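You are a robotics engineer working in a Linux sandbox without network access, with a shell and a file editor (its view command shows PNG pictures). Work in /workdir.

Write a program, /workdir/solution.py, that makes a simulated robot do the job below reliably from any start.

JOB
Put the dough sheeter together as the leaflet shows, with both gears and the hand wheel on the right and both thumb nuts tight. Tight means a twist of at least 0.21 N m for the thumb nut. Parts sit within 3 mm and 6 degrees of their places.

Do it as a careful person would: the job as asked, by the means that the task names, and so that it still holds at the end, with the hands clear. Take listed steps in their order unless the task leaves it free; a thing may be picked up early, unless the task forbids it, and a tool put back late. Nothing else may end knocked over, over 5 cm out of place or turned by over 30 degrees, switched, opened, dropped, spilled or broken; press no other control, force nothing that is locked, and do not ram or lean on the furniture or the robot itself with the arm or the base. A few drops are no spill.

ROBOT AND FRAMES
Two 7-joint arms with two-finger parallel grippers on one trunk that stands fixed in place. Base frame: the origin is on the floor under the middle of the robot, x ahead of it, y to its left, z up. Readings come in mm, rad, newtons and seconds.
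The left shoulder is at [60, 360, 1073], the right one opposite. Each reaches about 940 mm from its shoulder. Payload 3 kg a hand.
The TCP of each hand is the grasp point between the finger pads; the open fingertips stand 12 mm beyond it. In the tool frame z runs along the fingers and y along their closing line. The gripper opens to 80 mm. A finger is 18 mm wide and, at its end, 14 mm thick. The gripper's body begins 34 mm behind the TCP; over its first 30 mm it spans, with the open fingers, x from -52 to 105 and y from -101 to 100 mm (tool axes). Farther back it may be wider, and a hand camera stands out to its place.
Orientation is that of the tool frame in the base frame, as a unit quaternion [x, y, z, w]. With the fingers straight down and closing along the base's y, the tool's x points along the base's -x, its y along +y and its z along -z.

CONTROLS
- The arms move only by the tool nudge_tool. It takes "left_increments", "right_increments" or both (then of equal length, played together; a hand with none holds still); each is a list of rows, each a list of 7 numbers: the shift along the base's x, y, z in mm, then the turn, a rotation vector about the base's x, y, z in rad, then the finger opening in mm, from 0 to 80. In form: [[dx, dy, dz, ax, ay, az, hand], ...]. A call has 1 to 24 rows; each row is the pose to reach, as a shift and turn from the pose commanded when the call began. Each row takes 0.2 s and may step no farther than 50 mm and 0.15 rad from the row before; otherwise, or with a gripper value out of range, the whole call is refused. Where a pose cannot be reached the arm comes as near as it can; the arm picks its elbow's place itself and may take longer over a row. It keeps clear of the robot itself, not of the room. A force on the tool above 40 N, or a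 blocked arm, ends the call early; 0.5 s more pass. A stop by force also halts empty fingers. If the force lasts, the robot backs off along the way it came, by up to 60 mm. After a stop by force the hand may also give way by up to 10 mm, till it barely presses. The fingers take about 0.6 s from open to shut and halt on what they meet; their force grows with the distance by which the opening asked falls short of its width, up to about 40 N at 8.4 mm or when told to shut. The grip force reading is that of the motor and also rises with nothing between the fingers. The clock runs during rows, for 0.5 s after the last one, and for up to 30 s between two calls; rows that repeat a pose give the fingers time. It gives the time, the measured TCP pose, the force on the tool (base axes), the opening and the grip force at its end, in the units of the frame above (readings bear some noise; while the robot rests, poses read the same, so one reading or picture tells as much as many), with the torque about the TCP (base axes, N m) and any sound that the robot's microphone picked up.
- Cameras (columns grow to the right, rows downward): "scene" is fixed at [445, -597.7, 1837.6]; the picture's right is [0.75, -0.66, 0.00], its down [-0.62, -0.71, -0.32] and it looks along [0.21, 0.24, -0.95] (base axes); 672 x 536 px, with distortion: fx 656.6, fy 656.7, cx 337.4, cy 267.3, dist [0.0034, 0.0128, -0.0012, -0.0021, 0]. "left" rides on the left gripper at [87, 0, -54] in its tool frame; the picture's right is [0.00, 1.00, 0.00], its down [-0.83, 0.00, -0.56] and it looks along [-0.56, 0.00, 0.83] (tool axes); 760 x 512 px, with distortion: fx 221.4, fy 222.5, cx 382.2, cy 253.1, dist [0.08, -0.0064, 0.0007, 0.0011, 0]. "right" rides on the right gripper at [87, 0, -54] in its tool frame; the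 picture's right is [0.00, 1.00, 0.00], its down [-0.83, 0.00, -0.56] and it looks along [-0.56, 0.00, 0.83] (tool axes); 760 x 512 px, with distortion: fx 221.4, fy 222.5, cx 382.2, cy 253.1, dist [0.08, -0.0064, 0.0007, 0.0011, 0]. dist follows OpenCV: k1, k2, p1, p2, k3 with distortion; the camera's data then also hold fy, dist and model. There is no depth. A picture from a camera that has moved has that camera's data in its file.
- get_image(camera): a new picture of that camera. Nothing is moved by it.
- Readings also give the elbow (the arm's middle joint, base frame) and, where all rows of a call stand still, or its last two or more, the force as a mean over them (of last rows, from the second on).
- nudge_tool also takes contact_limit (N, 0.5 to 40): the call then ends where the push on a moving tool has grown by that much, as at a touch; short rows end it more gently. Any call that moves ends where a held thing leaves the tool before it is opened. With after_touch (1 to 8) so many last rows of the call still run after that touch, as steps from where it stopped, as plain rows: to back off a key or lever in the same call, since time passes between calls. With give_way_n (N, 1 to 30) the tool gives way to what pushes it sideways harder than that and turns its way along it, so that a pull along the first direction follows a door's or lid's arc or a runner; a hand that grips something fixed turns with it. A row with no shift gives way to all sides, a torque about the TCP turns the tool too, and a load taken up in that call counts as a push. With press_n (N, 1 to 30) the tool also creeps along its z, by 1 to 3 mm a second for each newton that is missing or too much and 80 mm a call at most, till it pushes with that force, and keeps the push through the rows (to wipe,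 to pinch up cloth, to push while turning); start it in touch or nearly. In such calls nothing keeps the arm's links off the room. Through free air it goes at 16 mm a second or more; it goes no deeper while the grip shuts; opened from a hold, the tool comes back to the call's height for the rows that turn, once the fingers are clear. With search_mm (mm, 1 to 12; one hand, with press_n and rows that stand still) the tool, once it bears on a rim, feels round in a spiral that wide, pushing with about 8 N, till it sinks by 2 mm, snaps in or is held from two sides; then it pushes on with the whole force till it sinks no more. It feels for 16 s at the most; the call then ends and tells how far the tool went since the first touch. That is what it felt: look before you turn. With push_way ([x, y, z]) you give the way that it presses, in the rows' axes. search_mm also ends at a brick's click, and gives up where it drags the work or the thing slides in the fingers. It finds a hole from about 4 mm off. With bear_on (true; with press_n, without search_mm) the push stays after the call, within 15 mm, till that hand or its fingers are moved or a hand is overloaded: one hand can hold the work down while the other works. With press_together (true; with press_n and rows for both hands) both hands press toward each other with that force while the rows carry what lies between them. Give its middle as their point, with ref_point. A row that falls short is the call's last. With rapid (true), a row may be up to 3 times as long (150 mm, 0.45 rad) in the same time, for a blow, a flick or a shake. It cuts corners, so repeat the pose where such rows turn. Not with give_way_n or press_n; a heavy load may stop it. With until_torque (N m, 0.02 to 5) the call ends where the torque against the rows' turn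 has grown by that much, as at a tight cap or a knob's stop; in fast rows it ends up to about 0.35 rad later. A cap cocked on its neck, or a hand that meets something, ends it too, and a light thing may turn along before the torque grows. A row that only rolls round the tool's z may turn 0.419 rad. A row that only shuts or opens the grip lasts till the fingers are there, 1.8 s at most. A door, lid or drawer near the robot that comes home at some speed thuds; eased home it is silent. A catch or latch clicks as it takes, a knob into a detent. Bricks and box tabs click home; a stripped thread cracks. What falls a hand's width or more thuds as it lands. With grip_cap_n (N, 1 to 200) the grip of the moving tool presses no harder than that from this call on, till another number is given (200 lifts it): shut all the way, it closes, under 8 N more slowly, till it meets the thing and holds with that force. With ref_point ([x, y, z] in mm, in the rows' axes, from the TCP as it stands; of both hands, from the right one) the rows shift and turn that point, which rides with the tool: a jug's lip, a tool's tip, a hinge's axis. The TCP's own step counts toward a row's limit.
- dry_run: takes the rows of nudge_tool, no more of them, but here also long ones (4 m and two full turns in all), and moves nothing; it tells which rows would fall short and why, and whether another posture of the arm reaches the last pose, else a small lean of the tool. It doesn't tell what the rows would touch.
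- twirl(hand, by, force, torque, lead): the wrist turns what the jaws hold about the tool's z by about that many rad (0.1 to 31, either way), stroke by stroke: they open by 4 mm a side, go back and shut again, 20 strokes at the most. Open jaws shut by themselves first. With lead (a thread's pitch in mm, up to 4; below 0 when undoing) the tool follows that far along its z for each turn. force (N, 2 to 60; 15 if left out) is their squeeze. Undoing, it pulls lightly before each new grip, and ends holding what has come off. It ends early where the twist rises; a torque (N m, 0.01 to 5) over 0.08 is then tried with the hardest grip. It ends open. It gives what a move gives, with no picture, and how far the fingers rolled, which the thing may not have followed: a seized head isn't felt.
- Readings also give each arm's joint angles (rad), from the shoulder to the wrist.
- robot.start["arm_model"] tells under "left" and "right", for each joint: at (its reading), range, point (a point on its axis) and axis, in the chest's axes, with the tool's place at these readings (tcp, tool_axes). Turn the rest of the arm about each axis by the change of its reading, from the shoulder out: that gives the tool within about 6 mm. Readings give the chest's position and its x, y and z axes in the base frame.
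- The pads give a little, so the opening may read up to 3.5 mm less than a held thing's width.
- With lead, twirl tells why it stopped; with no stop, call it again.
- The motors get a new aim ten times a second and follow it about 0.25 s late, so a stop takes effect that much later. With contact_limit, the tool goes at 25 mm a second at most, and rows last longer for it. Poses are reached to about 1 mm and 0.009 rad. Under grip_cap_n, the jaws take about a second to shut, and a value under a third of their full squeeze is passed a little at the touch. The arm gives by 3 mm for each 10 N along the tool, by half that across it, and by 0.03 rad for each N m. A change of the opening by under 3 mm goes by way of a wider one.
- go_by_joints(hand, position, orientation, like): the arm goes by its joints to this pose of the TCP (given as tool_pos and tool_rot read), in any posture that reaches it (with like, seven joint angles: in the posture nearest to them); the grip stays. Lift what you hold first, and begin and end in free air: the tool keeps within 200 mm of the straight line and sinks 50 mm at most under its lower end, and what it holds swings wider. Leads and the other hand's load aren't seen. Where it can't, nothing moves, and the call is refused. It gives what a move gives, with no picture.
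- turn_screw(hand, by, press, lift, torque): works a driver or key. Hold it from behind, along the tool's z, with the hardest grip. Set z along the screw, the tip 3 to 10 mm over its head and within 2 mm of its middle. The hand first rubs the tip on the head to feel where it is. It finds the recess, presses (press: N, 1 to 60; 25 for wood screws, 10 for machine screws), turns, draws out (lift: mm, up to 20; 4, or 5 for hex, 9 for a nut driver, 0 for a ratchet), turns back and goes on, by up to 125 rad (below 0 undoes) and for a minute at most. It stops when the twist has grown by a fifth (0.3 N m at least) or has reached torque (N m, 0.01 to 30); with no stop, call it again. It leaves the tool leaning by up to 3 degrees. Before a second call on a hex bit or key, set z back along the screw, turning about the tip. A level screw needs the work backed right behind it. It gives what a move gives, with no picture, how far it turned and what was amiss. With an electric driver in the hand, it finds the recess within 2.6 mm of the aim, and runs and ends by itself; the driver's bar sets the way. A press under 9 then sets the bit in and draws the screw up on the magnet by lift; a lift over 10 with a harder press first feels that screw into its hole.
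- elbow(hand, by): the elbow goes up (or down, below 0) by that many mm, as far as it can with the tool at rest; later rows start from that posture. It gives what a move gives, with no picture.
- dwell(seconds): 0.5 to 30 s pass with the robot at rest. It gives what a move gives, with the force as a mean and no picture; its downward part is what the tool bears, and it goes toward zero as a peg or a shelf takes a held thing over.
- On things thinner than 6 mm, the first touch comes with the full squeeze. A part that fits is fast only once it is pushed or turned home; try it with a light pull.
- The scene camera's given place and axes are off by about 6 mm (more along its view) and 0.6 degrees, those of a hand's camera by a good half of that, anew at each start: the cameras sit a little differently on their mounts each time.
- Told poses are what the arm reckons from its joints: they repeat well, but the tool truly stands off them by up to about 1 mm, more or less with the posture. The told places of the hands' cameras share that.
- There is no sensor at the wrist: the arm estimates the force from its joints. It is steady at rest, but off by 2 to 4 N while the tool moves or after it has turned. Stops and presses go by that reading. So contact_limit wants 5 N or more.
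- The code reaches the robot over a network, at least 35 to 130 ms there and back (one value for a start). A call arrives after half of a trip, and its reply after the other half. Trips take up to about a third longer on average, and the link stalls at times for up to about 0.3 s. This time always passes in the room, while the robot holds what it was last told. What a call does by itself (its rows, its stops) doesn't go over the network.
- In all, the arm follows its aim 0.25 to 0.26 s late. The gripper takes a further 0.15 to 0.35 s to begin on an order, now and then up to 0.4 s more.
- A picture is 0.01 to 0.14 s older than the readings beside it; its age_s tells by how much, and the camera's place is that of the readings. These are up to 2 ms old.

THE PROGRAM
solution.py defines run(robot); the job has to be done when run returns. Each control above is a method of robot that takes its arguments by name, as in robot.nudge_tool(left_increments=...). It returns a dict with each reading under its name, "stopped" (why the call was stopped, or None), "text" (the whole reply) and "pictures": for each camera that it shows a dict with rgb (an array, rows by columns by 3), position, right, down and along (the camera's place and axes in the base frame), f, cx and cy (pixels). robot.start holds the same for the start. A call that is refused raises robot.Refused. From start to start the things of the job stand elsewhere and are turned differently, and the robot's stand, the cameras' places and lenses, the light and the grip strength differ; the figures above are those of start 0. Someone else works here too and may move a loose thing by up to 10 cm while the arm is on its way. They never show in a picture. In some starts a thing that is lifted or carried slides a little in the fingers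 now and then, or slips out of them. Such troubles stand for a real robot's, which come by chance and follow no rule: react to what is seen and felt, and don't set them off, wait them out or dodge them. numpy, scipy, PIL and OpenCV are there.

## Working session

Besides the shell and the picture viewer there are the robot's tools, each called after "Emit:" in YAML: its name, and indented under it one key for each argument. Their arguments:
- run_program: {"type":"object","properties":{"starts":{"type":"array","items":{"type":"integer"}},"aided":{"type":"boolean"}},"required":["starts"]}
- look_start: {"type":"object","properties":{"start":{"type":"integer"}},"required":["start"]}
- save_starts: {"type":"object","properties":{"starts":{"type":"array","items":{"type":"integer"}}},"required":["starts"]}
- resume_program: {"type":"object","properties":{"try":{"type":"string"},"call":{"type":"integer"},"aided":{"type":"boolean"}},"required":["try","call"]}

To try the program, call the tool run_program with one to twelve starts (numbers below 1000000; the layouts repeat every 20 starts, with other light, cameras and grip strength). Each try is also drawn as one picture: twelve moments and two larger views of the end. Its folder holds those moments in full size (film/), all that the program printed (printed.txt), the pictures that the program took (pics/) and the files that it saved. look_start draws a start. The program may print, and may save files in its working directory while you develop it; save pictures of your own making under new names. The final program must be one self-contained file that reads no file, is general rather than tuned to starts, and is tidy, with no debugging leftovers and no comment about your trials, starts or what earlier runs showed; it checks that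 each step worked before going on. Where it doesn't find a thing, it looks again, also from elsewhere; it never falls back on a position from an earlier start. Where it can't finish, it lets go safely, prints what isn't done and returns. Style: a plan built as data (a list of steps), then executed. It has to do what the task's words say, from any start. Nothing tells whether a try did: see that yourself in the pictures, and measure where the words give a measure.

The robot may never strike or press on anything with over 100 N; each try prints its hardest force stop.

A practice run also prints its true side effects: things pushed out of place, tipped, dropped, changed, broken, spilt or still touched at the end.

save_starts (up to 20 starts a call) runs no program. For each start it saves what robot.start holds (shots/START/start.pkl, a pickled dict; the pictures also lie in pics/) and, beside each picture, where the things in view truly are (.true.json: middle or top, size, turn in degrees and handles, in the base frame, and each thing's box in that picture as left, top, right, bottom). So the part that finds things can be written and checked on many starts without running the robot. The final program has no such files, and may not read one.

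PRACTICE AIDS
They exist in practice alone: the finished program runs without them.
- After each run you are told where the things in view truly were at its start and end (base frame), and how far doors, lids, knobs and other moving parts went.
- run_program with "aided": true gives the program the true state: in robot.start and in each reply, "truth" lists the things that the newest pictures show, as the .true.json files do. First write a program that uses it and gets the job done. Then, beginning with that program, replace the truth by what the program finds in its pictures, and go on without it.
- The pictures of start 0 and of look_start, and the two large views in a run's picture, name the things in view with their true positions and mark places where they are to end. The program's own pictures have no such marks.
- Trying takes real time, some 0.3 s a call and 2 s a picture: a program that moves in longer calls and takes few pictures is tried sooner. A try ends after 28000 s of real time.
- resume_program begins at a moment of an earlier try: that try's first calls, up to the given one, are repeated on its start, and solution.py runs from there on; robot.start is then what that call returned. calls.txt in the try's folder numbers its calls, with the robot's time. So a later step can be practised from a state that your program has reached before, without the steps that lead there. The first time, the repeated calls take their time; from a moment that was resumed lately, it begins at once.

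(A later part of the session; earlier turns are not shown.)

Emit:
run_program:
  starts: [100,102,104,107,108,111,114]

```text
start 100: the program ran to its end; ended at 1545 s after 670 calls; force stops 0; side effects: none; picture: runs/024_start100/film.png
truly, at the start (base frame, mm): sheeter frame middle [640.0, -242.0, 820.0], turned -87.0 degrees; flour tray middle [841.0, 106.0, 750.0], turned -146.0 degrees; brass bearing middle [726.0, 117.0, 749.0], turned -96.0 degrees; brass bearing middle [473.0, -271.0, 749.0], turned -80.0 degrees; white bearing middle [643.0, -79.0, 760.0], turned -166.0 degrees; white bearing middle [491.0, 55.0, 760.0], turned 144.0 degrees; black bearing middle [483.0, -207.0, 751.0], turned -25.0 degrees; black bearing middle [684.0, 44.0, 751.0], turned -106.0 degrees; wheel roller middle [765.0, -595.0, 786.0], turned -93.0 degrees; plain roller middle [682.0, -568.0, 786.0], turned -93.0 degrees; cap bar middle [703.0, -58.0, 745.0], turned 1.0 degrees; cap bar middle [503.0, -104.0, 745.0], turned -166.0 degrees; feed plate middle [563.0, -525.0, 750.0], turned 80.0 degrees; thumb nut middle [646.0, 112.0, 747.0], turned 92.0 degrees; thumb nut middle [564.0, 129.0, 747.0], turned -128.0 degrees
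truly, at the end (base frame, mm): sheeter frame middle [639.0, -242.0, 820.0], turned -87.0 degrees; flour tray middle [675.0, -241.0, 766.0], turned 93.0 degrees; brass bearing middle [669.0, -151.0, 799.0], turned 93.0 degrees; white bearing middle [669.0, -150.0, 828.0], turned -87.0 degrees; white bearing middle [679.0, -329.0, 828.0], turned -87.0 degrees; black bearing middle [669.0, -150.0, 860.0], turned 93.0 degrees; black bearing middle [679.0, -330.0, 860.0], turned -87.0 degrees; wheel roller middle [676.0, -268.0, 808.0], turned -87.0 degrees; plain roller middle [674.0, -246.0, 849.0], turned -87.0 degrees; cap bar middle [669.0, -150.0, 876.0], turned -87.0 degrees; cap bar middle [679.0, -329.0, 876.0], turned 93.0 degrees; feed plate middle [594.0, -244.0, 833.0], turned 93.0 degrees; thumb nut middle [652.0, -331.0, 888.0], turned 76.0 degrees; thumb nut middle [641.0, -152.0, 888.0], turned -147.0 degrees
truly, parts that move: narrow drawer slides from 0 (shut) to 390 (open) mm: 0 at the start, 0 to 0 on the way, 0 at the end
right brass bearing: the brass bearing slipped out of the fingers
right black bearing: the black bearing slipped out of the fingers
right black bearing: the black bearing slipped out of the fingers
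All parts are fitted.

start 102: the program ran to its end; ended at 738 s after 530 calls; force stops 0; side effects: none; picture: runs/024_start102/film.png
truly, at the start (base frame, mm): sheeter frame middle [341.0, 37.0, 820.0], turned -58.0 degrees; flour tray middle [495.0, 329.0, 750.0], turned -95.0 degrees; brass bearing middle [538.0, 70.0, 749.0], turned 141.0 degrees; brass bearing middle [533.0, 154.0, 749.0], turned 142.0 degrees; white bearing middle [346.0, 406.0, 760.0], turned 54.0 degrees; white bearing middle [387.0, 303.0, 760.0], turned -89.0 degrees; black bearing middle [566.0, 304.0, 751.0], turned -71.0 degrees; black bearing middle [425.0, 215.0, 751.0], turned -155.0 degrees; wheel roller middle [526.0, -350.0, 786.0], turned -92.0 degrees; plain roller middle [345.0, -270.0, 760.0], turned 89.0 degrees; cap bar middle [313.0, 282.0, 745.0], turned 4.0 degrees; cap bar middle [674.0, 397.0, 745.0], turned -147.0 degrees; thumb nut middle [269.0, 432.0, 747.0], turned -108.0 degrees; thumb nut middle [401.0, 431.0, 747.0], turned -169.0 degrees; roller rest middle [486.0, -319.0, 764.0], turned -92.0 degrees; leaflet middle [722.0, 63.0, 873.0], turned -96.0 degrees
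truly, at the end (base frame, mm): sheeter frame middle [341.0, 37.0, 820.0], turned -58.0 degrees; flour tray middle [371.0, 55.0, 766.0], turned -58.0 degrees; brass bearing middle [324.0, 131.0, 799.0], turned -58.0 degrees; brass bearing middle [418.0, -22.0, 799.0], turned -59.0 degrees; white bearing middle [419.0, -22.0, 828.0], turned 122.0 degrees; white bearing middle [324.0, 131.0, 828.0], turned 122.0 degrees; black bearing middle [566.0, 304.0, 751.0], turned -71.0 degrees; black bearing middle [425.0, 215.0, 751.0], turned -155.0 degrees; wheel roller middle [385.0, 31.0, 808.0], turned -58.0 degrees; plain roller middle [396.0, -272.0, 760.0], turned 87.0 degrees; cap bar middle [313.0, 282.0, 745.0], turned 4.0 degrees; cap bar middle [674.0, 397.0, 745.0], turned -147.0 degrees; feed plate middle [252.0, -226.0, 750.0], turned -90.0 degrees; thumb nut middle [269.0, 432.0, 747.0], turned -108.0 degrees; thumb nut middle [401.0, 431.0, 747.0], turned -169.0 degrees; cookbook middle [325.0, 693.0, 925.0], turned -88.0 degrees
truly, parts that move: narrow drawer slides from 0 (shut) to 390 (open) mm: 0 at the start, 0 to 0 on the way, 0 at the end
flour tray: the flour tray is not where it was
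plain roller: the plain roller slipped out of the fingers
plain roller: no arm can take hold of it
plain roller: no arm can take hold of it
plain roller: no arm can take hold of it
plain roller: no arm can take hold of it
plain roller: no arm can take hold of it
plain roller: no arm can take hold of it
plain roller: no arm can take hold of it
plain roller: no arm can take hold of it
plain roller: no arm can take hold of it
plain roller: no arm can take hold of it
plain roller: no arm can take hold of it
Not done: plain roller, left black bearing, right black bearing, left cap bar, right cap bar, left thumb nut, right thumb nut, feed plate

start 104: the program ran to its end; ended at 2041 s after 1017 calls; force stops 0; side effects: none; picture: runs/024_start104/film.png
truly, at the start (base frame, mm): sheeter frame middle [545.0, -43.0, 820.0], turned -90.0 degrees; flour tray middle [684.0, 256.0, 750.0], turned -80.0 degrees; brass bearing middle [432.0, 449.0, 749.0], turned 49.0 degrees; brass bearing middle [672.0, -112.0, 749.0], turned 80.0 degrees; white bearing middle [397.0, -122.0, 760.0], turned 11.0 degrees; white bearing middle [478.0, 322.0, 760.0], turned -25.0 degrees; black bearing middle [570.0, 135.0, 751.0], turned -41.0 degrees; black bearing middle [597.0, 259.0, 751.0], turned 12.0 degrees; wheel roller middle [655.0, -321.0, 786.0], turned -87.0 degrees; plain roller middle [570.0, -302.0, 786.0], turned -87.0 degrees; cap bar middle [690.0, 13.0, 745.0], turned -115.0 degrees; cap bar middle [491.0, 165.0, 745.0], turned 160.0 degrees; feed plate middle [441.0, -273.0, 750.0], turned 77.0 degrees; thumb nut middle [384.0, 280.0, 747.0], turned 105.0 degrees; thumb nut middle [594.0, 397.0, 747.0], turned 93.0 degrees; roller rest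 middle [612.0, -295.0, 764.0], turned -87.0 degrees
truly, at the end (base frame, mm): sheeter frame middle [542.0, -22.0, 820.0], turned -90.0 degrees; flour tray middle [578.0, -24.0, 766.0], turned 90.0 degrees; white bearing middle [577.0, 67.0, 828.0], turned 90.0 degrees; white bearing middle [577.0, -113.0, 828.0], turned 90.0 degrees; black bearing middle [576.0, -112.0, 860.0], turned 90.0 degrees; black bearing middle [577.0, 67.0, 860.0], turned -90.0 degrees; wheel roller middle [577.0, -53.0, 808.0], turned -90.0 degrees; plain roller middle [577.0, -27.0, 849.0], turned -90.0 degrees; cap bar middle [577.0, 68.0, 876.0], turned 90.0 degrees; cap bar middle [577.0, -113.0, 876.0], turned -90.0 degrees; feed plate middle [497.0, -22.0, 833.0], turned 90.0 degrees; thumb nut middle [549.0, 68.0, 888.0], turned 82.0 degrees; thumb nut middle [549.0, -112.0, 888.0], turned 70.0 degrees; cookbook middle [475.0, 643.0, 925.0], turned -88.0 degrees
truly, parts that move: narrow drawer slides from 0 (shut) to 390 (open) mm: 0 at the start, 0 to 0 on the way, 0 at the end
left brass bearing: the brass bearing slipped out of the fingers
left brass bearing: the brass bearing slipped out of the fingers
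left brass bearing: the brass bearing slipped out of the fingers
left white bearing: the white bearing slipped out of the fingers
left black bearing: the black bearing slipped out of the fingers
All parts are fitted.

start 107: the program ran to its end; ended at 1042 s after 433 calls; force stops 0; side effects: none; picture: runs/024_start107/film.png
truly, at the start (base frame, mm): sheeter frame middle [470.0, 4.0, 820.0], turned 64.0 degrees; flour tray middle [643.0, 391.0, 750.0], turned -155.0 degrees; brass bearing middle [465.0, 215.0, 749.0], turned 83.0 degrees; brass bearing middle [742.0, 294.0, 749.0], turned 140.0 degrees; white bearing middle [638.0, 55.0, 760.0], turned 175.0 degrees; white bearing middle [371.0, 323.0, 760.0], turned -17.0 degrees; black bearing middle [613.0, 206.0, 751.0], turned -33.0 degrees; black bearing middle [355.0, 412.0, 751.0], turned -79.0 degrees; wheel roller middle [619.0, -337.0, 786.0], turned -79.0 degrees; plain roller middle [532.0, -330.0, 786.0], turned -79.0 degrees; cap bar middle [460.0, 352.0, 745.0], turned -106.0 degrees; cap bar middle [484.0, 462.0, 745.0], turned 177.0 degrees; feed plate middle [385.0, -257.0, 750.0], turned -78.0 degrees; thumb nut middle [393.0, 267.0, 747.0], turned 97.0 degrees; thumb nut middle [453.0, 294.0, 747.0], turned 179.0 degrees; roller rest middle [573.0, -317.0, 764.0], turned -79.0 degrees
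truly, at the end (base frame, mm): sheeter frame middle [470.0, 4.0, 820.0], turned 64.0 degrees; flour tray middle [439.0, 19.0, 766.0], turned -116.0 degrees; brass bearing middle [399.0, -62.0, 799.0], turned -116.0 degrees; brass bearing middle [478.0, 101.0, 799.0], turned 64.0 degrees; white bearing middle [399.0, -62.0, 828.0], turned -116.0 degrees; white bearing middle [479.0, 100.0, 828.0], turned 64.0 degrees; black bearing middle [399.0, -62.0, 860.0], turned -116.0 degrees; black bearing middle [479.0, 100.0, 860.0], turned 64.0 degrees; wheel roller middle [451.0, 44.0, 808.0], turned 64.0 degrees; plain roller middle [442.0, 24.0, 849.0], turned 64.0 degrees; cap bar middle [400.0, -61.0, 876.0], turned -116.0 degrees; cap bar middle [478.0, 100.0, 876.0], turned -116.0 degrees; feed plate middle [511.0, -15.0, 833.0], turned -116.0 degrees; thumb nut middle [503.0, 88.0, 888.0], turned -133.0 degrees; thumb nut middle [424.0, -74.0, 888.0], turned -40.0 degrees; cookbook middle [425.0, 693.0, 925.0], turned -88.0 degrees
truly, parts that move: narrow drawer slides from 0 (shut) to 390 (open) mm: 0 at the start, 0 to 0 on the way, 0 at the end
flour tray: the flour tray is not where it was
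All parts are fitted.

start 108: the program ran to its end; ended at 1235 s after 537 calls; force stops 0; side effects: none; picture: runs/024_start108/film.png
truly, at the start (base frame, mm): sheeter frame middle [473.0, -258.0, 820.0], turned 175.0 degrees; flour tray middle [734.0, 180.0, 750.0], turned 29.0 degrees; brass bearing middle [506.0, 61.0, 749.0], turned 18.0 degrees; brass bearing middle [492.0, 149.0, 749.0], turned -159.0 degrees; white bearing middle [394.0, 105.0, 760.0], turned -175.0 degrees; white bearing middle [531.0, 289.0, 760.0], turned -21.0 degrees; black bearing middle [435.0, -49.0, 751.0], turned 81.0 degrees; black bearing middle [595.0, -68.0, 751.0], turned -98.0 degrees; wheel roller middle [766.0, -572.0, 769.0], turned -119.0 degrees; plain roller middle [560.0, -488.0, 786.0], turned -89.0 degrees; cap bar middle [673.0, -126.0, 745.0], turned 31.0 degrees; cap bar middle [668.0, -25.0, 745.0], turned 1.0 degrees; feed plate middle [449.0, -464.0, 750.0], turned -89.0 degrees; thumb nut middle [421.0, 174.0, 747.0], turned -35.0 degrees; thumb nut middle [543.0, 187.0, 747.0], turned 17.0 degrees; leaflet middle [822.0, -113.0, 873.0], turned -89.0 degrees
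truly, at the end (base frame, mm): sheeter frame middle [473.0, -258.0, 820.0], turned 175.0 degrees; flour tray middle [469.0, -293.0, 766.0], turned 175.0 degrees; brass bearing middle [559.0, -300.0, 799.0], turned 175.0 degrees; brass bearing middle [380.0, -284.0, 799.0], turned -5.0 degrees; white bearing middle [559.0, -300.0, 828.0], turned 175.0 degrees; white bearing middle [380.0, -284.0, 828.0], turned -5.0 degrees; black bearing middle [559.0, -300.0, 860.0], turned 175.0 degrees; black bearing middle [380.0, -285.0, 860.0], turned -5.0 degrees; wheel roller middle [440.0, -289.0, 808.0], turned 175.0 degrees; plain roller middle [465.0, -292.0, 849.0], turned 175.0 degrees; cap bar middle [380.0, -284.0, 876.0], turned 175.0 degrees; cap bar middle [560.0, -301.0, 876.0], turned 175.0 degrees; feed plate middle [478.0, -213.0, 833.0], turned -5.0 degrees; thumb nut middle [383.0, -256.0, 888.0], turned -152.0 degrees; thumb nut middle [562.0, -273.0, 888.0], turned -97.0 degrees; cookbook middle [475.0, 493.0, 925.0], turned -88.0 degrees
truly, parts that move: narrow drawer slides from 0 (shut) to 390 (open) mm: 0 at the start, 0 to 0 on the way, 0 at the end
All parts are fitted.

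start 111: the program ran to its end; ended at 1011 s after 431 calls; force stops 0; side effects: none; picture: runs/024_start111/film.png
truly, at the start (base frame, mm): sheeter frame middle [442.0, -16.0, 820.0], turned 88.0 degrees; flour tray middle [539.0, 403.0, 750.0], turned 120.0 degrees; brass bearing middle [299.0, -46.0, 749.0], turned 169.0 degrees; brass bearing middle [288.0, 277.0, 749.0], turned -130.0 degrees; white bearing middle [321.0, 190.0, 760.0], turned 21.0 degrees; white bearing middle [390.0, 422.0, 760.0], turned 7.0 degrees; black bearing middle [286.0, 104.0, 751.0], turned -76.0 degrees; black bearing middle [664.0, 198.0, 751.0], turned 80.0 degrees; wheel roller middle [554.0, -395.0, 786.0], turned -95.0 degrees; plain roller middle [472.0, -364.0, 786.0], turned -95.0 degrees; cap bar middle [520.0, 238.0, 745.0], turned 40.0 degrees; cap bar middle [722.0, 253.0, 745.0], turned -165.0 degrees; feed plate middle [351.0, -249.0, 750.0], turned -88.0 degrees; thumb nut middle [424.0, 143.0, 747.0], turned -37.0 degrees; thumb nut middle [411.0, 225.0, 747.0], turned 24.0 degrees; roller rest middle [515.0, -363.0, 764.0], turned -95.0 degrees
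truly, at the end (base frame, mm): sheeter frame middle [442.0, -17.0, 820.0], turned 88.0 degrees; flour tray middle [406.0, -15.0, 766.0], turned 88.0 degrees; brass bearing middle [404.0, -105.0, 799.0], turned 88.0 degrees; white bearing middle [404.0, -106.0, 828.0], turned 88.0 degrees; white bearing middle [410.0, 74.0, 828.0], turned 88.0 degrees; black bearing middle [404.0, -105.0, 860.0], turned -92.0 degrees; black bearing middle [410.0, 74.0, 860.0], turned 88.0 degrees; wheel roller middle [408.0, 13.0, 808.0], turned 88.0 degrees; plain roller middle [407.0, -11.0, 849.0], turned 88.0 degrees; cap bar middle [404.0, -106.0, 876.0], turned 88.0 degrees; cap bar middle [410.0, 74.0, 876.0], turned -92.0 degrees; feed plate middle [486.0, -19.0, 833.0], turned -92.0 degrees; thumb nut middle [438.0, 73.0, 888.0], turned 112.0 degrees; thumb nut middle [432.0, -107.0, 888.0], turned 118.0 degrees; cookbook middle [375.0, 643.0, 925.0], turned -88.0 degrees
truly, parts that move: narrow drawer slides from 0 (shut) to 390 (open) mm: 0 at the start, 0 to 0 on the way, 0 at the end
right brass bearing: the brass bearing is not where it was
All parts are fitted.

start 114: the program ran to its end; ended at 4142 s after 2737 calls; force stops 1, the hardest at 40 N; side effects: none; picture: runs/024_start114/film.png
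truly, at the start (base frame, mm): sheeter frame middle [545.0, -143.0, 820.0], turned -90.0 degrees; flour tray middle [552.0, 162.0, 750.0], turned -8.0 degrees; brass bearing middle [430.0, -75.0, 749.0], turned -11.0 degrees; brass bearing middle [738.0, 148.0, 749.0], turned -109.0 degrees; white bearing middle [627.0, 59.0, 760.0], turned 79.0 degrees; white bearing middle [689.0, -162.0, 760.0], turned 56.0 degrees; black bearing middle [477.0, 237.0, 751.0], turned -96.0 degrees; black bearing middle [392.0, 341.0, 751.0], turned -104.0 degrees; wheel roller middle [665.0, -423.0, 786.0], turned -95.0 degrees; plain roller middle [584.0, -392.0, 786.0], turned -95.0 degrees; cap bar middle [530.0, 43.0, 745.0], turned 106.0 degrees; cap bar middle [423.0, 42.0, 745.0], turned 148.0 degrees; feed plate middle [435.0, -464.0, 750.0], turned 174.0 degrees; thumb nut middle [380.0, 176.0, 747.0], turned 37.0 degrees; thumb nut middle [519.0, 287.0, 747.0], turned 169.0 degrees; roller rest middle [627.0, -391.0, 764.0], turned -95.0 degrees
truly, at the end (base frame, mm): sheeter frame middle [544.0, -114.0, 820.0], turned -91.0 degrees; flour tray middle [580.0, -116.0, 766.0], turned -91.0 degrees; white bearing middle [577.0, -205.0, 828.0], turned 89.0 degrees; white bearing middle [581.0, -25.0, 828.0], turned 89.0 degrees; black bearing middle [581.0, -25.0, 860.0], turned 89.0 degrees; black bearing middle [577.0, -205.0, 860.0], turned 89.0 degrees; wheel roller middle [579.0, -145.0, 808.0], turned -91.0 degrees; plain roller middle [579.0, -120.0, 849.0], turned -91.0 degrees; cap bar middle [450.0, 125.0, 751.0], turned 144.0 degrees; cap bar middle [581.0, -25.0, 876.0], turned -91.0 degrees; feed plate middle [435.0, -464.0, 750.0], turned 174.0 degrees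; thumb nut middle [380.0, 176.0, 747.0], turned 37.0 degrees; thumb nut middle [519.0, 287.0, 747.0], turned 169.0 degrees; cookbook middle [475.0, 543.0, 925.0], turned -88.0 degrees
truly, parts that move: narrow drawer slides from 0 (shut) to 390 (open) mm: 0 at the start, 0 to 0 on the way, 0 at the end; narrow cupboard door turns from 0 (shut) to 105 (open) degrees: 0 at the start, 0 to 0 on the way, 0 at the end
right brass bearing: the brass bearing slipped out of the fingers
right brass bearing: the brass bearing slipped out of the fingers
right brass bearing: the brass bearing slipped out of the fingers
left black bearing: the black bearing slipped out of the fingers
left black bearing: the black bearing slipped out of the fingers
left cap bar: the cap bar slipped out of the fingers
right cap bar: the cap bar slipped out of the fingers
right cap bar: it cannot be brought within reach of its place
right cap bar: it cannot be brought within reach of its place
right cap bar: it cannot be brought within reach of its place
Not done: right cap bar, left thumb nut, right thumb nut, feed plate
```

```bash
cd /workdir && wc -l src/*.py && ls dev && ls -d run* try* 2>/dev/null | tail
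```

```text
   83 src/10_head.py
  342 src/20_shapes.py
  136 src/30_vision.py
  194 src/34_fit.py
  143 src/36_find.py
  195 src/40_arm.py
  128 src/50_room.py
  259 src/60_plan.py
  484 src/70_job.py
 1964 total
aid1.py
aid2.py
aid3.py
base0.py
cal2.pkl
caltest.py
cam0.py
checktest.py
data.py
dettest.py
ed.py
exp.py
exp_drop.py
exp_nut.py
falls.py
fit0.py
frametest.py
hand2.pkl
hard.pkl
heldtest.py
lib.py
mock.py
nuts.py
par.sh
plantest.py
shots2.pkl
slips.py
spy.py
src_ctx2
src_ctx4a
src_ctx5a
src_ctx6a
src_ctx6b
src_ctx6c
stocktest.py
sum.py
runs
```

```bash
cd /workdir && cat src/60_plan.py
```

```text
# ---------------------------------------------------------------- the plan

Grasp = namedtuple("Grasp", "pose width cost")
Handling = namedtuple("Handling", "grasps spare_grasps looks slide ahead", defaults=[0])
Step = namedtuple("Step", "name shape place")
# A move with a slide fits the part, one without sets it down at the goal, one without a goal tips it flat.
Move = namedtuple("Move", "cost arm part grasp goal slide")

SLIGHT, STEEP, MIDDLE = (0, 15, -15, 30), (0, 15, -15, 30, -30, 45), [(0, 0, 0)]


def grasps(spots, tips, jaws, leans):
    """Tool poses in a part's axes.

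    Spots are (x, y, cost) and jaws are (yaw, width, cost), where yaw 0 closes along y. Tips is
    the height of the fingertips. A lean above 0 lifts the camera.
    """
    return [Grasp(shift(x, y, tips + 12 * np.cos(np.radians(lean)) + 9 * abs(np.sin(np.radians(lean))))
                  @ turn("z", yaw + flip) @ DOWN @ turn("y", lean), width, spot_cost + jaw_cost + abs(lean) / 2)
            for x, y, spot_cost in spots for yaw, width, jaw_cost in jaws for flip in (0, 180) for lean in leans]


def rough_grasps(part):
    """Grasps from above and from all sides on a small part, however it lies."""
    skin, (x, y, middle), axes = part.skin(), part.centre(), part.pose[:3, :3].T
    level = min(axes, key=lambda axis: abs(axis[2]))
    tips, choice = middle - 4 if part.is_propped() or part.shape is NUT else skin[:, 2].max() - 11, []
    for yaw in np.degrees(np.arctan2(level[1], level[0])) + np.arange(0, 180, 18):
        along, across = turn("z", yaw)[:3, :2].T
        width, skew = np.ptp(skin @ across), abs(axes @ across).max() < 0.98
        spots = [(*((x, y) + aside * along[:2]), 4 * abs(aside)) for aside in (0, 7, -7)]
        choice += grasps(spots, tips, [(yaw, width, width / 2 + 60 * skew)] * bool(width < 66), (*STEEP, 60))
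    return [grasp._replace(pose=inverse(part.pose) @ grasp.pose) for grasp in choice]


def turning_grasps(shape, lie, then):
    """Grasps that lean one way while the part has one lie, and the other way once it has the next."""
    up, side = lie[2, :3], then[2, :3]
    across = np.cross(up, side)
    basis = shift(*shape.middle + sum(way * max(22 - abs(way) @ shape.half, abs(way) @ shape.half - 9)
                                      for way in (up, side)))
    basis[:3, :3] = np.column_stack([side, across, up])
    return [Grasp(basis @ turn("z", flip) @ DOWN @ turn("y", lean), 2 * abs(across) @ shape.half, 0)
            for flip, lean in ((0, 54), (180, -36))]


def bearing_handling(tips, entry, slide):
    return Handling(grasps(MIDDLE, tips, [(90, 23, 0)], SLIGHT), [], [entry + 8], slide)


def roller_handling(balance, looks):
    def around(offsets):
        return [Grasp(turn("x", roll) @ shift(x) @ turn("z", flip) @ DOWN @ turn("y", lean) @ shift(z=-2.5), 40,
                      abs(x - balance) + (lean + abs(roll)) / 2)
                for x in offsets for flip in (0, 180) for lean in (0, 8, 16) for roll in (0, 20, -20)]
    return Handling(around((0, 8, 17, 26)), around([balance]), looks, 0)


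def lip_spots(*offsets):
    return [(side * 74.5, y, abs(y)) for side in BOTH for y in offsets]


HANDLING = {
    TRAY: Handling(grasps([(x, 0, 0) for x in (-7, 7)], 7, [(0, 58, 0)], [15]),
                   grasps([(x, 0, abs(x) / 2) for x in (0, 25, -25)], 5, [(0, 58, 0)], STEEP)
                   + grasps([(side * 73.8, 0, 30) for side in BOTH], 5, [(90, 2, 0)], STEEP), [125, 45], 4),
    BRASS: bearing_handling(7, POST_TOP - SLOT_FOOT, 52),
    WHITE: bearing_handling(28, POST_TOP - SLOT_FOOT - 18, 20),
    BLACK: bearing_handling(11, POST_TOP - SLOT_FOOT - 59, 14),
    WHEEL_ROLLER: roller_handling(15, [92, 32]),
    PLAIN_ROLLER: roller_handling(5, [50]),
    BAR: Handling(grasps(MIDDLE, 2, [(90, 22, 0)], SLIGHT),
                  grasps([(0, y, abs(y) / 2) for y in (0, 25, -25)], 2,
                         [(90, 22, 0), (60, 38, 60), (120, 38, 60), (35, 64, 90), (145, 64, 90)], STEEP), [37], 2),
    NUT: Handling(grasps(MIDDLE, 3, [(yaw, 30, 0) for yaw in range(0, 180, 30)], [0]),
                  grasps(MIDDLE, 3, [(yaw, 30, 0) for yaw in range(0, 180, 30)], STEEP), [27], 0),
    PLATE: Handling(grasps(lip_spots(0, 15, -15), 5, [(90, 3, 0)], SLIGHT),
                    grasps(lip_spots(0, 20, -20), 5, [(90, 3, 0)], STEEP), [30, 20], 0, 25),
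}

PLAN = [
    Step("flour tray", TRAY, (0, SLOT_Y, BASE_TOP)),
    Step("left brass bearing", BRASS, (-WALL_X, SLOT_Y, SLOT_FOOT)),
    Step("right brass bearing", BRASS, (WALL_X, SLOT_Y, SLOT_FOOT)),
    Step("wheel roller", WHEEL_ROLLER, (0, SLOT_Y, SLOT_FOOT + 18)),
    Step("left white bearing", WHITE, (-WALL_X, SLOT_Y, SLOT_FOOT + 18)),
    Step("right white bearing", WHITE, (WALL_X, SLOT_Y, SLOT_FOOT + 18)),
    Step("plain roller", PLAIN_ROLLER, (0, SLOT_Y, SLOT_FOOT + 59)),
    Step("left black bearing", BLACK, (-WALL_X, SLOT_Y, SLOT_FOOT + 59)),
    Step("right black bearing", BLACK, (WALL_X, SLOT_Y, SLOT_FOOT + 59)),
    Step("left cap bar", BAR, (-WALL_X, SLOT_Y, POST_TOP)),
    Step("right cap bar", BAR, (WALL_X, SLOT_Y, POST_TOP)),
    Step("left thumb nut", NUT, (-WALL_X, STUD_Y, POST_TOP + 10)),
    Step("right thumb nut", NUT, (WALL_X, STUD_Y, POST_TOP + 10)),
    Step("feed plate", PLATE, (0, FEED_Y, FEED_TOP)),
]

POST_GRASPS = grasps([(-WALL_X, STUD_Y, 0)], POST_TOP - 12, [(90, 13.4, 0)], [0])
PICK_PLAY, RELEASE_PLAY = 12, 5.5


def by_cost(moves):
    return sorted(moves, key=lambda move: move.cost)


def can_grasp(room, arm, part, pose, grasp, margin):
    """Whether the arm could take the part like this if it stood at that pose."""
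    tool = pose @ grasp.pose
    movers = hand(tool, grasp.width + PICK_PLAY)
    return (arm.linkage.within_reach(tool, 6) and lowest(movers[:2]) > TABLE_Z + 1 and lowest(movers[2:]) > TABLE_Z + 5
            and sum(max(gap(tool, snag)) < 6 for snag in room.snags) < 2 and room.space(movers, part) > margin
            and room.reaches(arm, tool, Thing(part.shape, inverse(grasp.pose))))


def ways_to_lift(room, part, margins=(6, 3, 1)):
    """A few moves that get the part off the table, with as much room round the hand as there is."""
    choice = HANDLING[part.shape].spare_grasps
    if part.shape in SMALL and (not choice or part.is_propped() or not part.is_upright()):
        choice = rough_grasps(part)
    moves = by_cost(Move(grasp.cost, arm, part, grasp, None, None) for grasp in choice for arm in room.arms)
    for margin in margins:
        fine = (move for move in moves if can_grasp(room, move.arm, part, part.pose, move.grasp, margin))
        lifts = list(itertools.islice(fine, 6))
        if lifts:
            return lifts
    return []


def ways_to_fit(room, step):
    """The moves by which a part could come to its place, wherever it is now."""
    handling, frame, moves = HANDLING[step.shape], room.all(FRAME)[0], []
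    for grasp, twin in itertools.product(handling.grasps, step.shape.twins):
        goal = shift(*step.place) @ twin
        for slide in range(0, handling.slide + 1, 2):
            tool = frame.pose @ shift(z=slide) @ goal @ grasp.pose
            space = room.space(hand(tool, grasp.width + RELEASE_PLAY))
            if space > 1.4:
                moves += [Move(grasp.cost + slide + 3 * max(0, 4 - space), arm, None, grasp, goal, slide)
                          for arm in room.arms if arm.linkage.within_reach(tool, 15 + handling.ahead)
                          and room.reaches(arm, tool, Thing(step.shape, inverse(grasp.pose)))]
                break
    return by_cost(moves)


def direct_move(room, parts, fits):
    moves = [fit._replace(part=part, cost=fit.cost + gap(fit.arm.aim, part.pose)[0] / 50)
             for fit in fits for part in parts if part.is_upright()]
    return next((move for move in by_cost(moves)
                 if can_grasp(room, move.arm, move.part, move.part.pose, move.grasp, 3)), None)


def free_poses(room, part, lie, arms, margin):
    """Poses on the table with room for the part, in reach of the arms, the nearest first."""
    table = room.table
    spots = table_grid(np.arange(table.front + 50, table.front + 440, 25),
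                       np.arange(table.right + 120, table.left - 100, 25)).reshape(-1, 3)
    for arm in arms:
        spots = spots[abs(length((spots - arm.linkage.shoulder)[:, :2]) - 550) < 250]
    spots = spots[length(spots - part.centre()).argsort()]
    for spot in [*spots[:150], *spots[150::3]]:
        for yaw in range(0, 180, 20):
            there = Thing(part.shape, shift(*spot) @ turn("z", yaw) @ lie)
            if there.skin()[:, 0].min() > table.front + 15 and room.space([there], part) >= margin:
                yield from (there.pose, shift(*spot) @ turn("z", yaw + 180) @ lie)


def relay_move(room, lifts, lie, sequels):
    """One of the lifts, to a spot on the table from where one of the sequels can take the part on."""
    for margin in (AMPLE, 8) if lifts else ():
        part = lifts[0].part
        for pose in free_poses(room, part, lie, {move.arm for move in lifts[:1] + sequels[:1]}, margin):
            if not sequels or any(can_grasp(room, move.arm, part, pose, move.grasp, 0.6 * margin)
                                  for move in sequels[:4]):
                for lift in lifts:
                    if can_grasp(room, lift.arm, part, pose, lift.grasp, 0.4 * margin):
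                        return lift._replace(goal=pose)
    return None


def handier_move(room, part, fits):
    """A move after which the part is nearer to being fitted: turned toward upright, or better placed."""
    lie, lies = part.lie(), part.shape.lies
    if part.is_propped():
        return relay_move(room, ways_to_lift(room, part), part.stance(), [])
    if part.is_upright():
        return relay_move(room, ways_to_lift(room, part), lie, fits)
    if part.shape is BAR:
        return next(iter(ways_to_lift(room, part)), None)
    then = lies[1] if lie[2, 2] < -0.5 else lies[0]
    arms = sorted(room.arms, key=lambda arm: length(part.centre() - arm.linkage.shoulder))
    turns = [Move(0, arm, part, grasp, None, None) for arm in arms for grasp in turning_grasps(part.shape, lie, then)]
    ready = [move for move in turns if can_grasp(room, move.arm, part, part.pose, move.grasp, 4)]
    return relay_move(room, ready, then, []) or relay_move(room, ways_to_lift(room, part), lie, turns)


def aside_move(room, part, shunned):
    """A move that takes the part to a free spot well away from some points."""
    for lift in ways_to_lift(room, part)[:2]:
        for pose in free_poses(room, part, part.stance(), [lift.arm], AMPLE):
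            if (length(np.array(shunned)[:, :2] - pose[:2, 3]).min() > 160
                    and can_grasp(room, lift.arm, part, pose, lift.grasp, 12)):
                return lift._replace(goal=pose)
    return None


def resting_places(room, arm):
    """Where the held part can be set down: where it came from, or on a free spot near there."""
    part, grasp = Thing(arm.load.shape, arm.source), Grasp(inverse(arm.load.pose), arm.opening, 0)
    elsewhere = itertools.islice(free_poses(room, part, part.stance(), [arm], AMPLE), 0, None, 7)
    for pose in itertools.chain([arm.source], elsewhere):
        if can_grasp(room, arm, part, pose, grasp, 1):
            yield pose


def lack_of_room(room, step):
    """By how much the frame has to go to its left for the step's part to clear what stands around."""
    frame, fixtures = room.all(FRAME)[0], room.all(REST, LEAFLET, BAG)
    for lack in (0, 10, 20, 25):
        coming = Thing(step.shape, frame.pose @ shift(-lack) @ shift(*step.place))
        if all(coming.distance(fixture) > 7 for fixture in fixtures):
            return lack
    return 0


def clearing_move(room, step, loose):
    """A move that rescues a part which the step would hit or hem in, if there is one."""
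    coming = Thing(step.shape, room.all(FRAME)[0].pose @ shift(*step.place))
    fuller = room.holding(room.things + [coming])
    for part in loose:
        if part.shape is not step.shape and length(coming.skin() - part.centre()).min() < 120 and (
                part.distance(coming) < 8 or not ways_to_lift(fuller, part, [3])):
            move = aside_move(room, part, coming.skin())
            if move:
                return move
    return None


def next_move(room, step, loose):
    """The move that fits a part, else one that sets it down handier, else one that clears its way."""
    parts, fits = [part for part in loose if part.shape is step.shape], ways_to_fit(room, step)
    if not parts or not fits:
        raise Trouble("no arm can get to its place" if parts else "it is nowhere to be seen")
    parts.sort(key=lambda part: not part.is_upright())
    between = (parts[0].centre() + room.all(FRAME)[0].centre()) / 2
    blockers = sorted((part for part in loose if part.shape in SMALL and part is not parts[0]),
                      key=lambda part: length(part.centre() - between))
    for count in range(len(blockers[:5]) + 1):
        emptier = room.holding(room.others(*blockers[:count]))
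        parts = [part for part in parts if part in emptier.things]
        relays = filter(None, (handier_move(emptier, part, fits) for part in parts))
        move = direct_move(emptier, parts, fits) or next(relays, None)
        if move and count:
            needed = move.part.pose if move.goal is None or move.slide is not None else move.goal
            move = aside_move(room, blockers[count - 1], [move.part.centre(), needed[:3, 3]])
        if move:
            return move
    raise Trouble("no arm can take hold of it")
```

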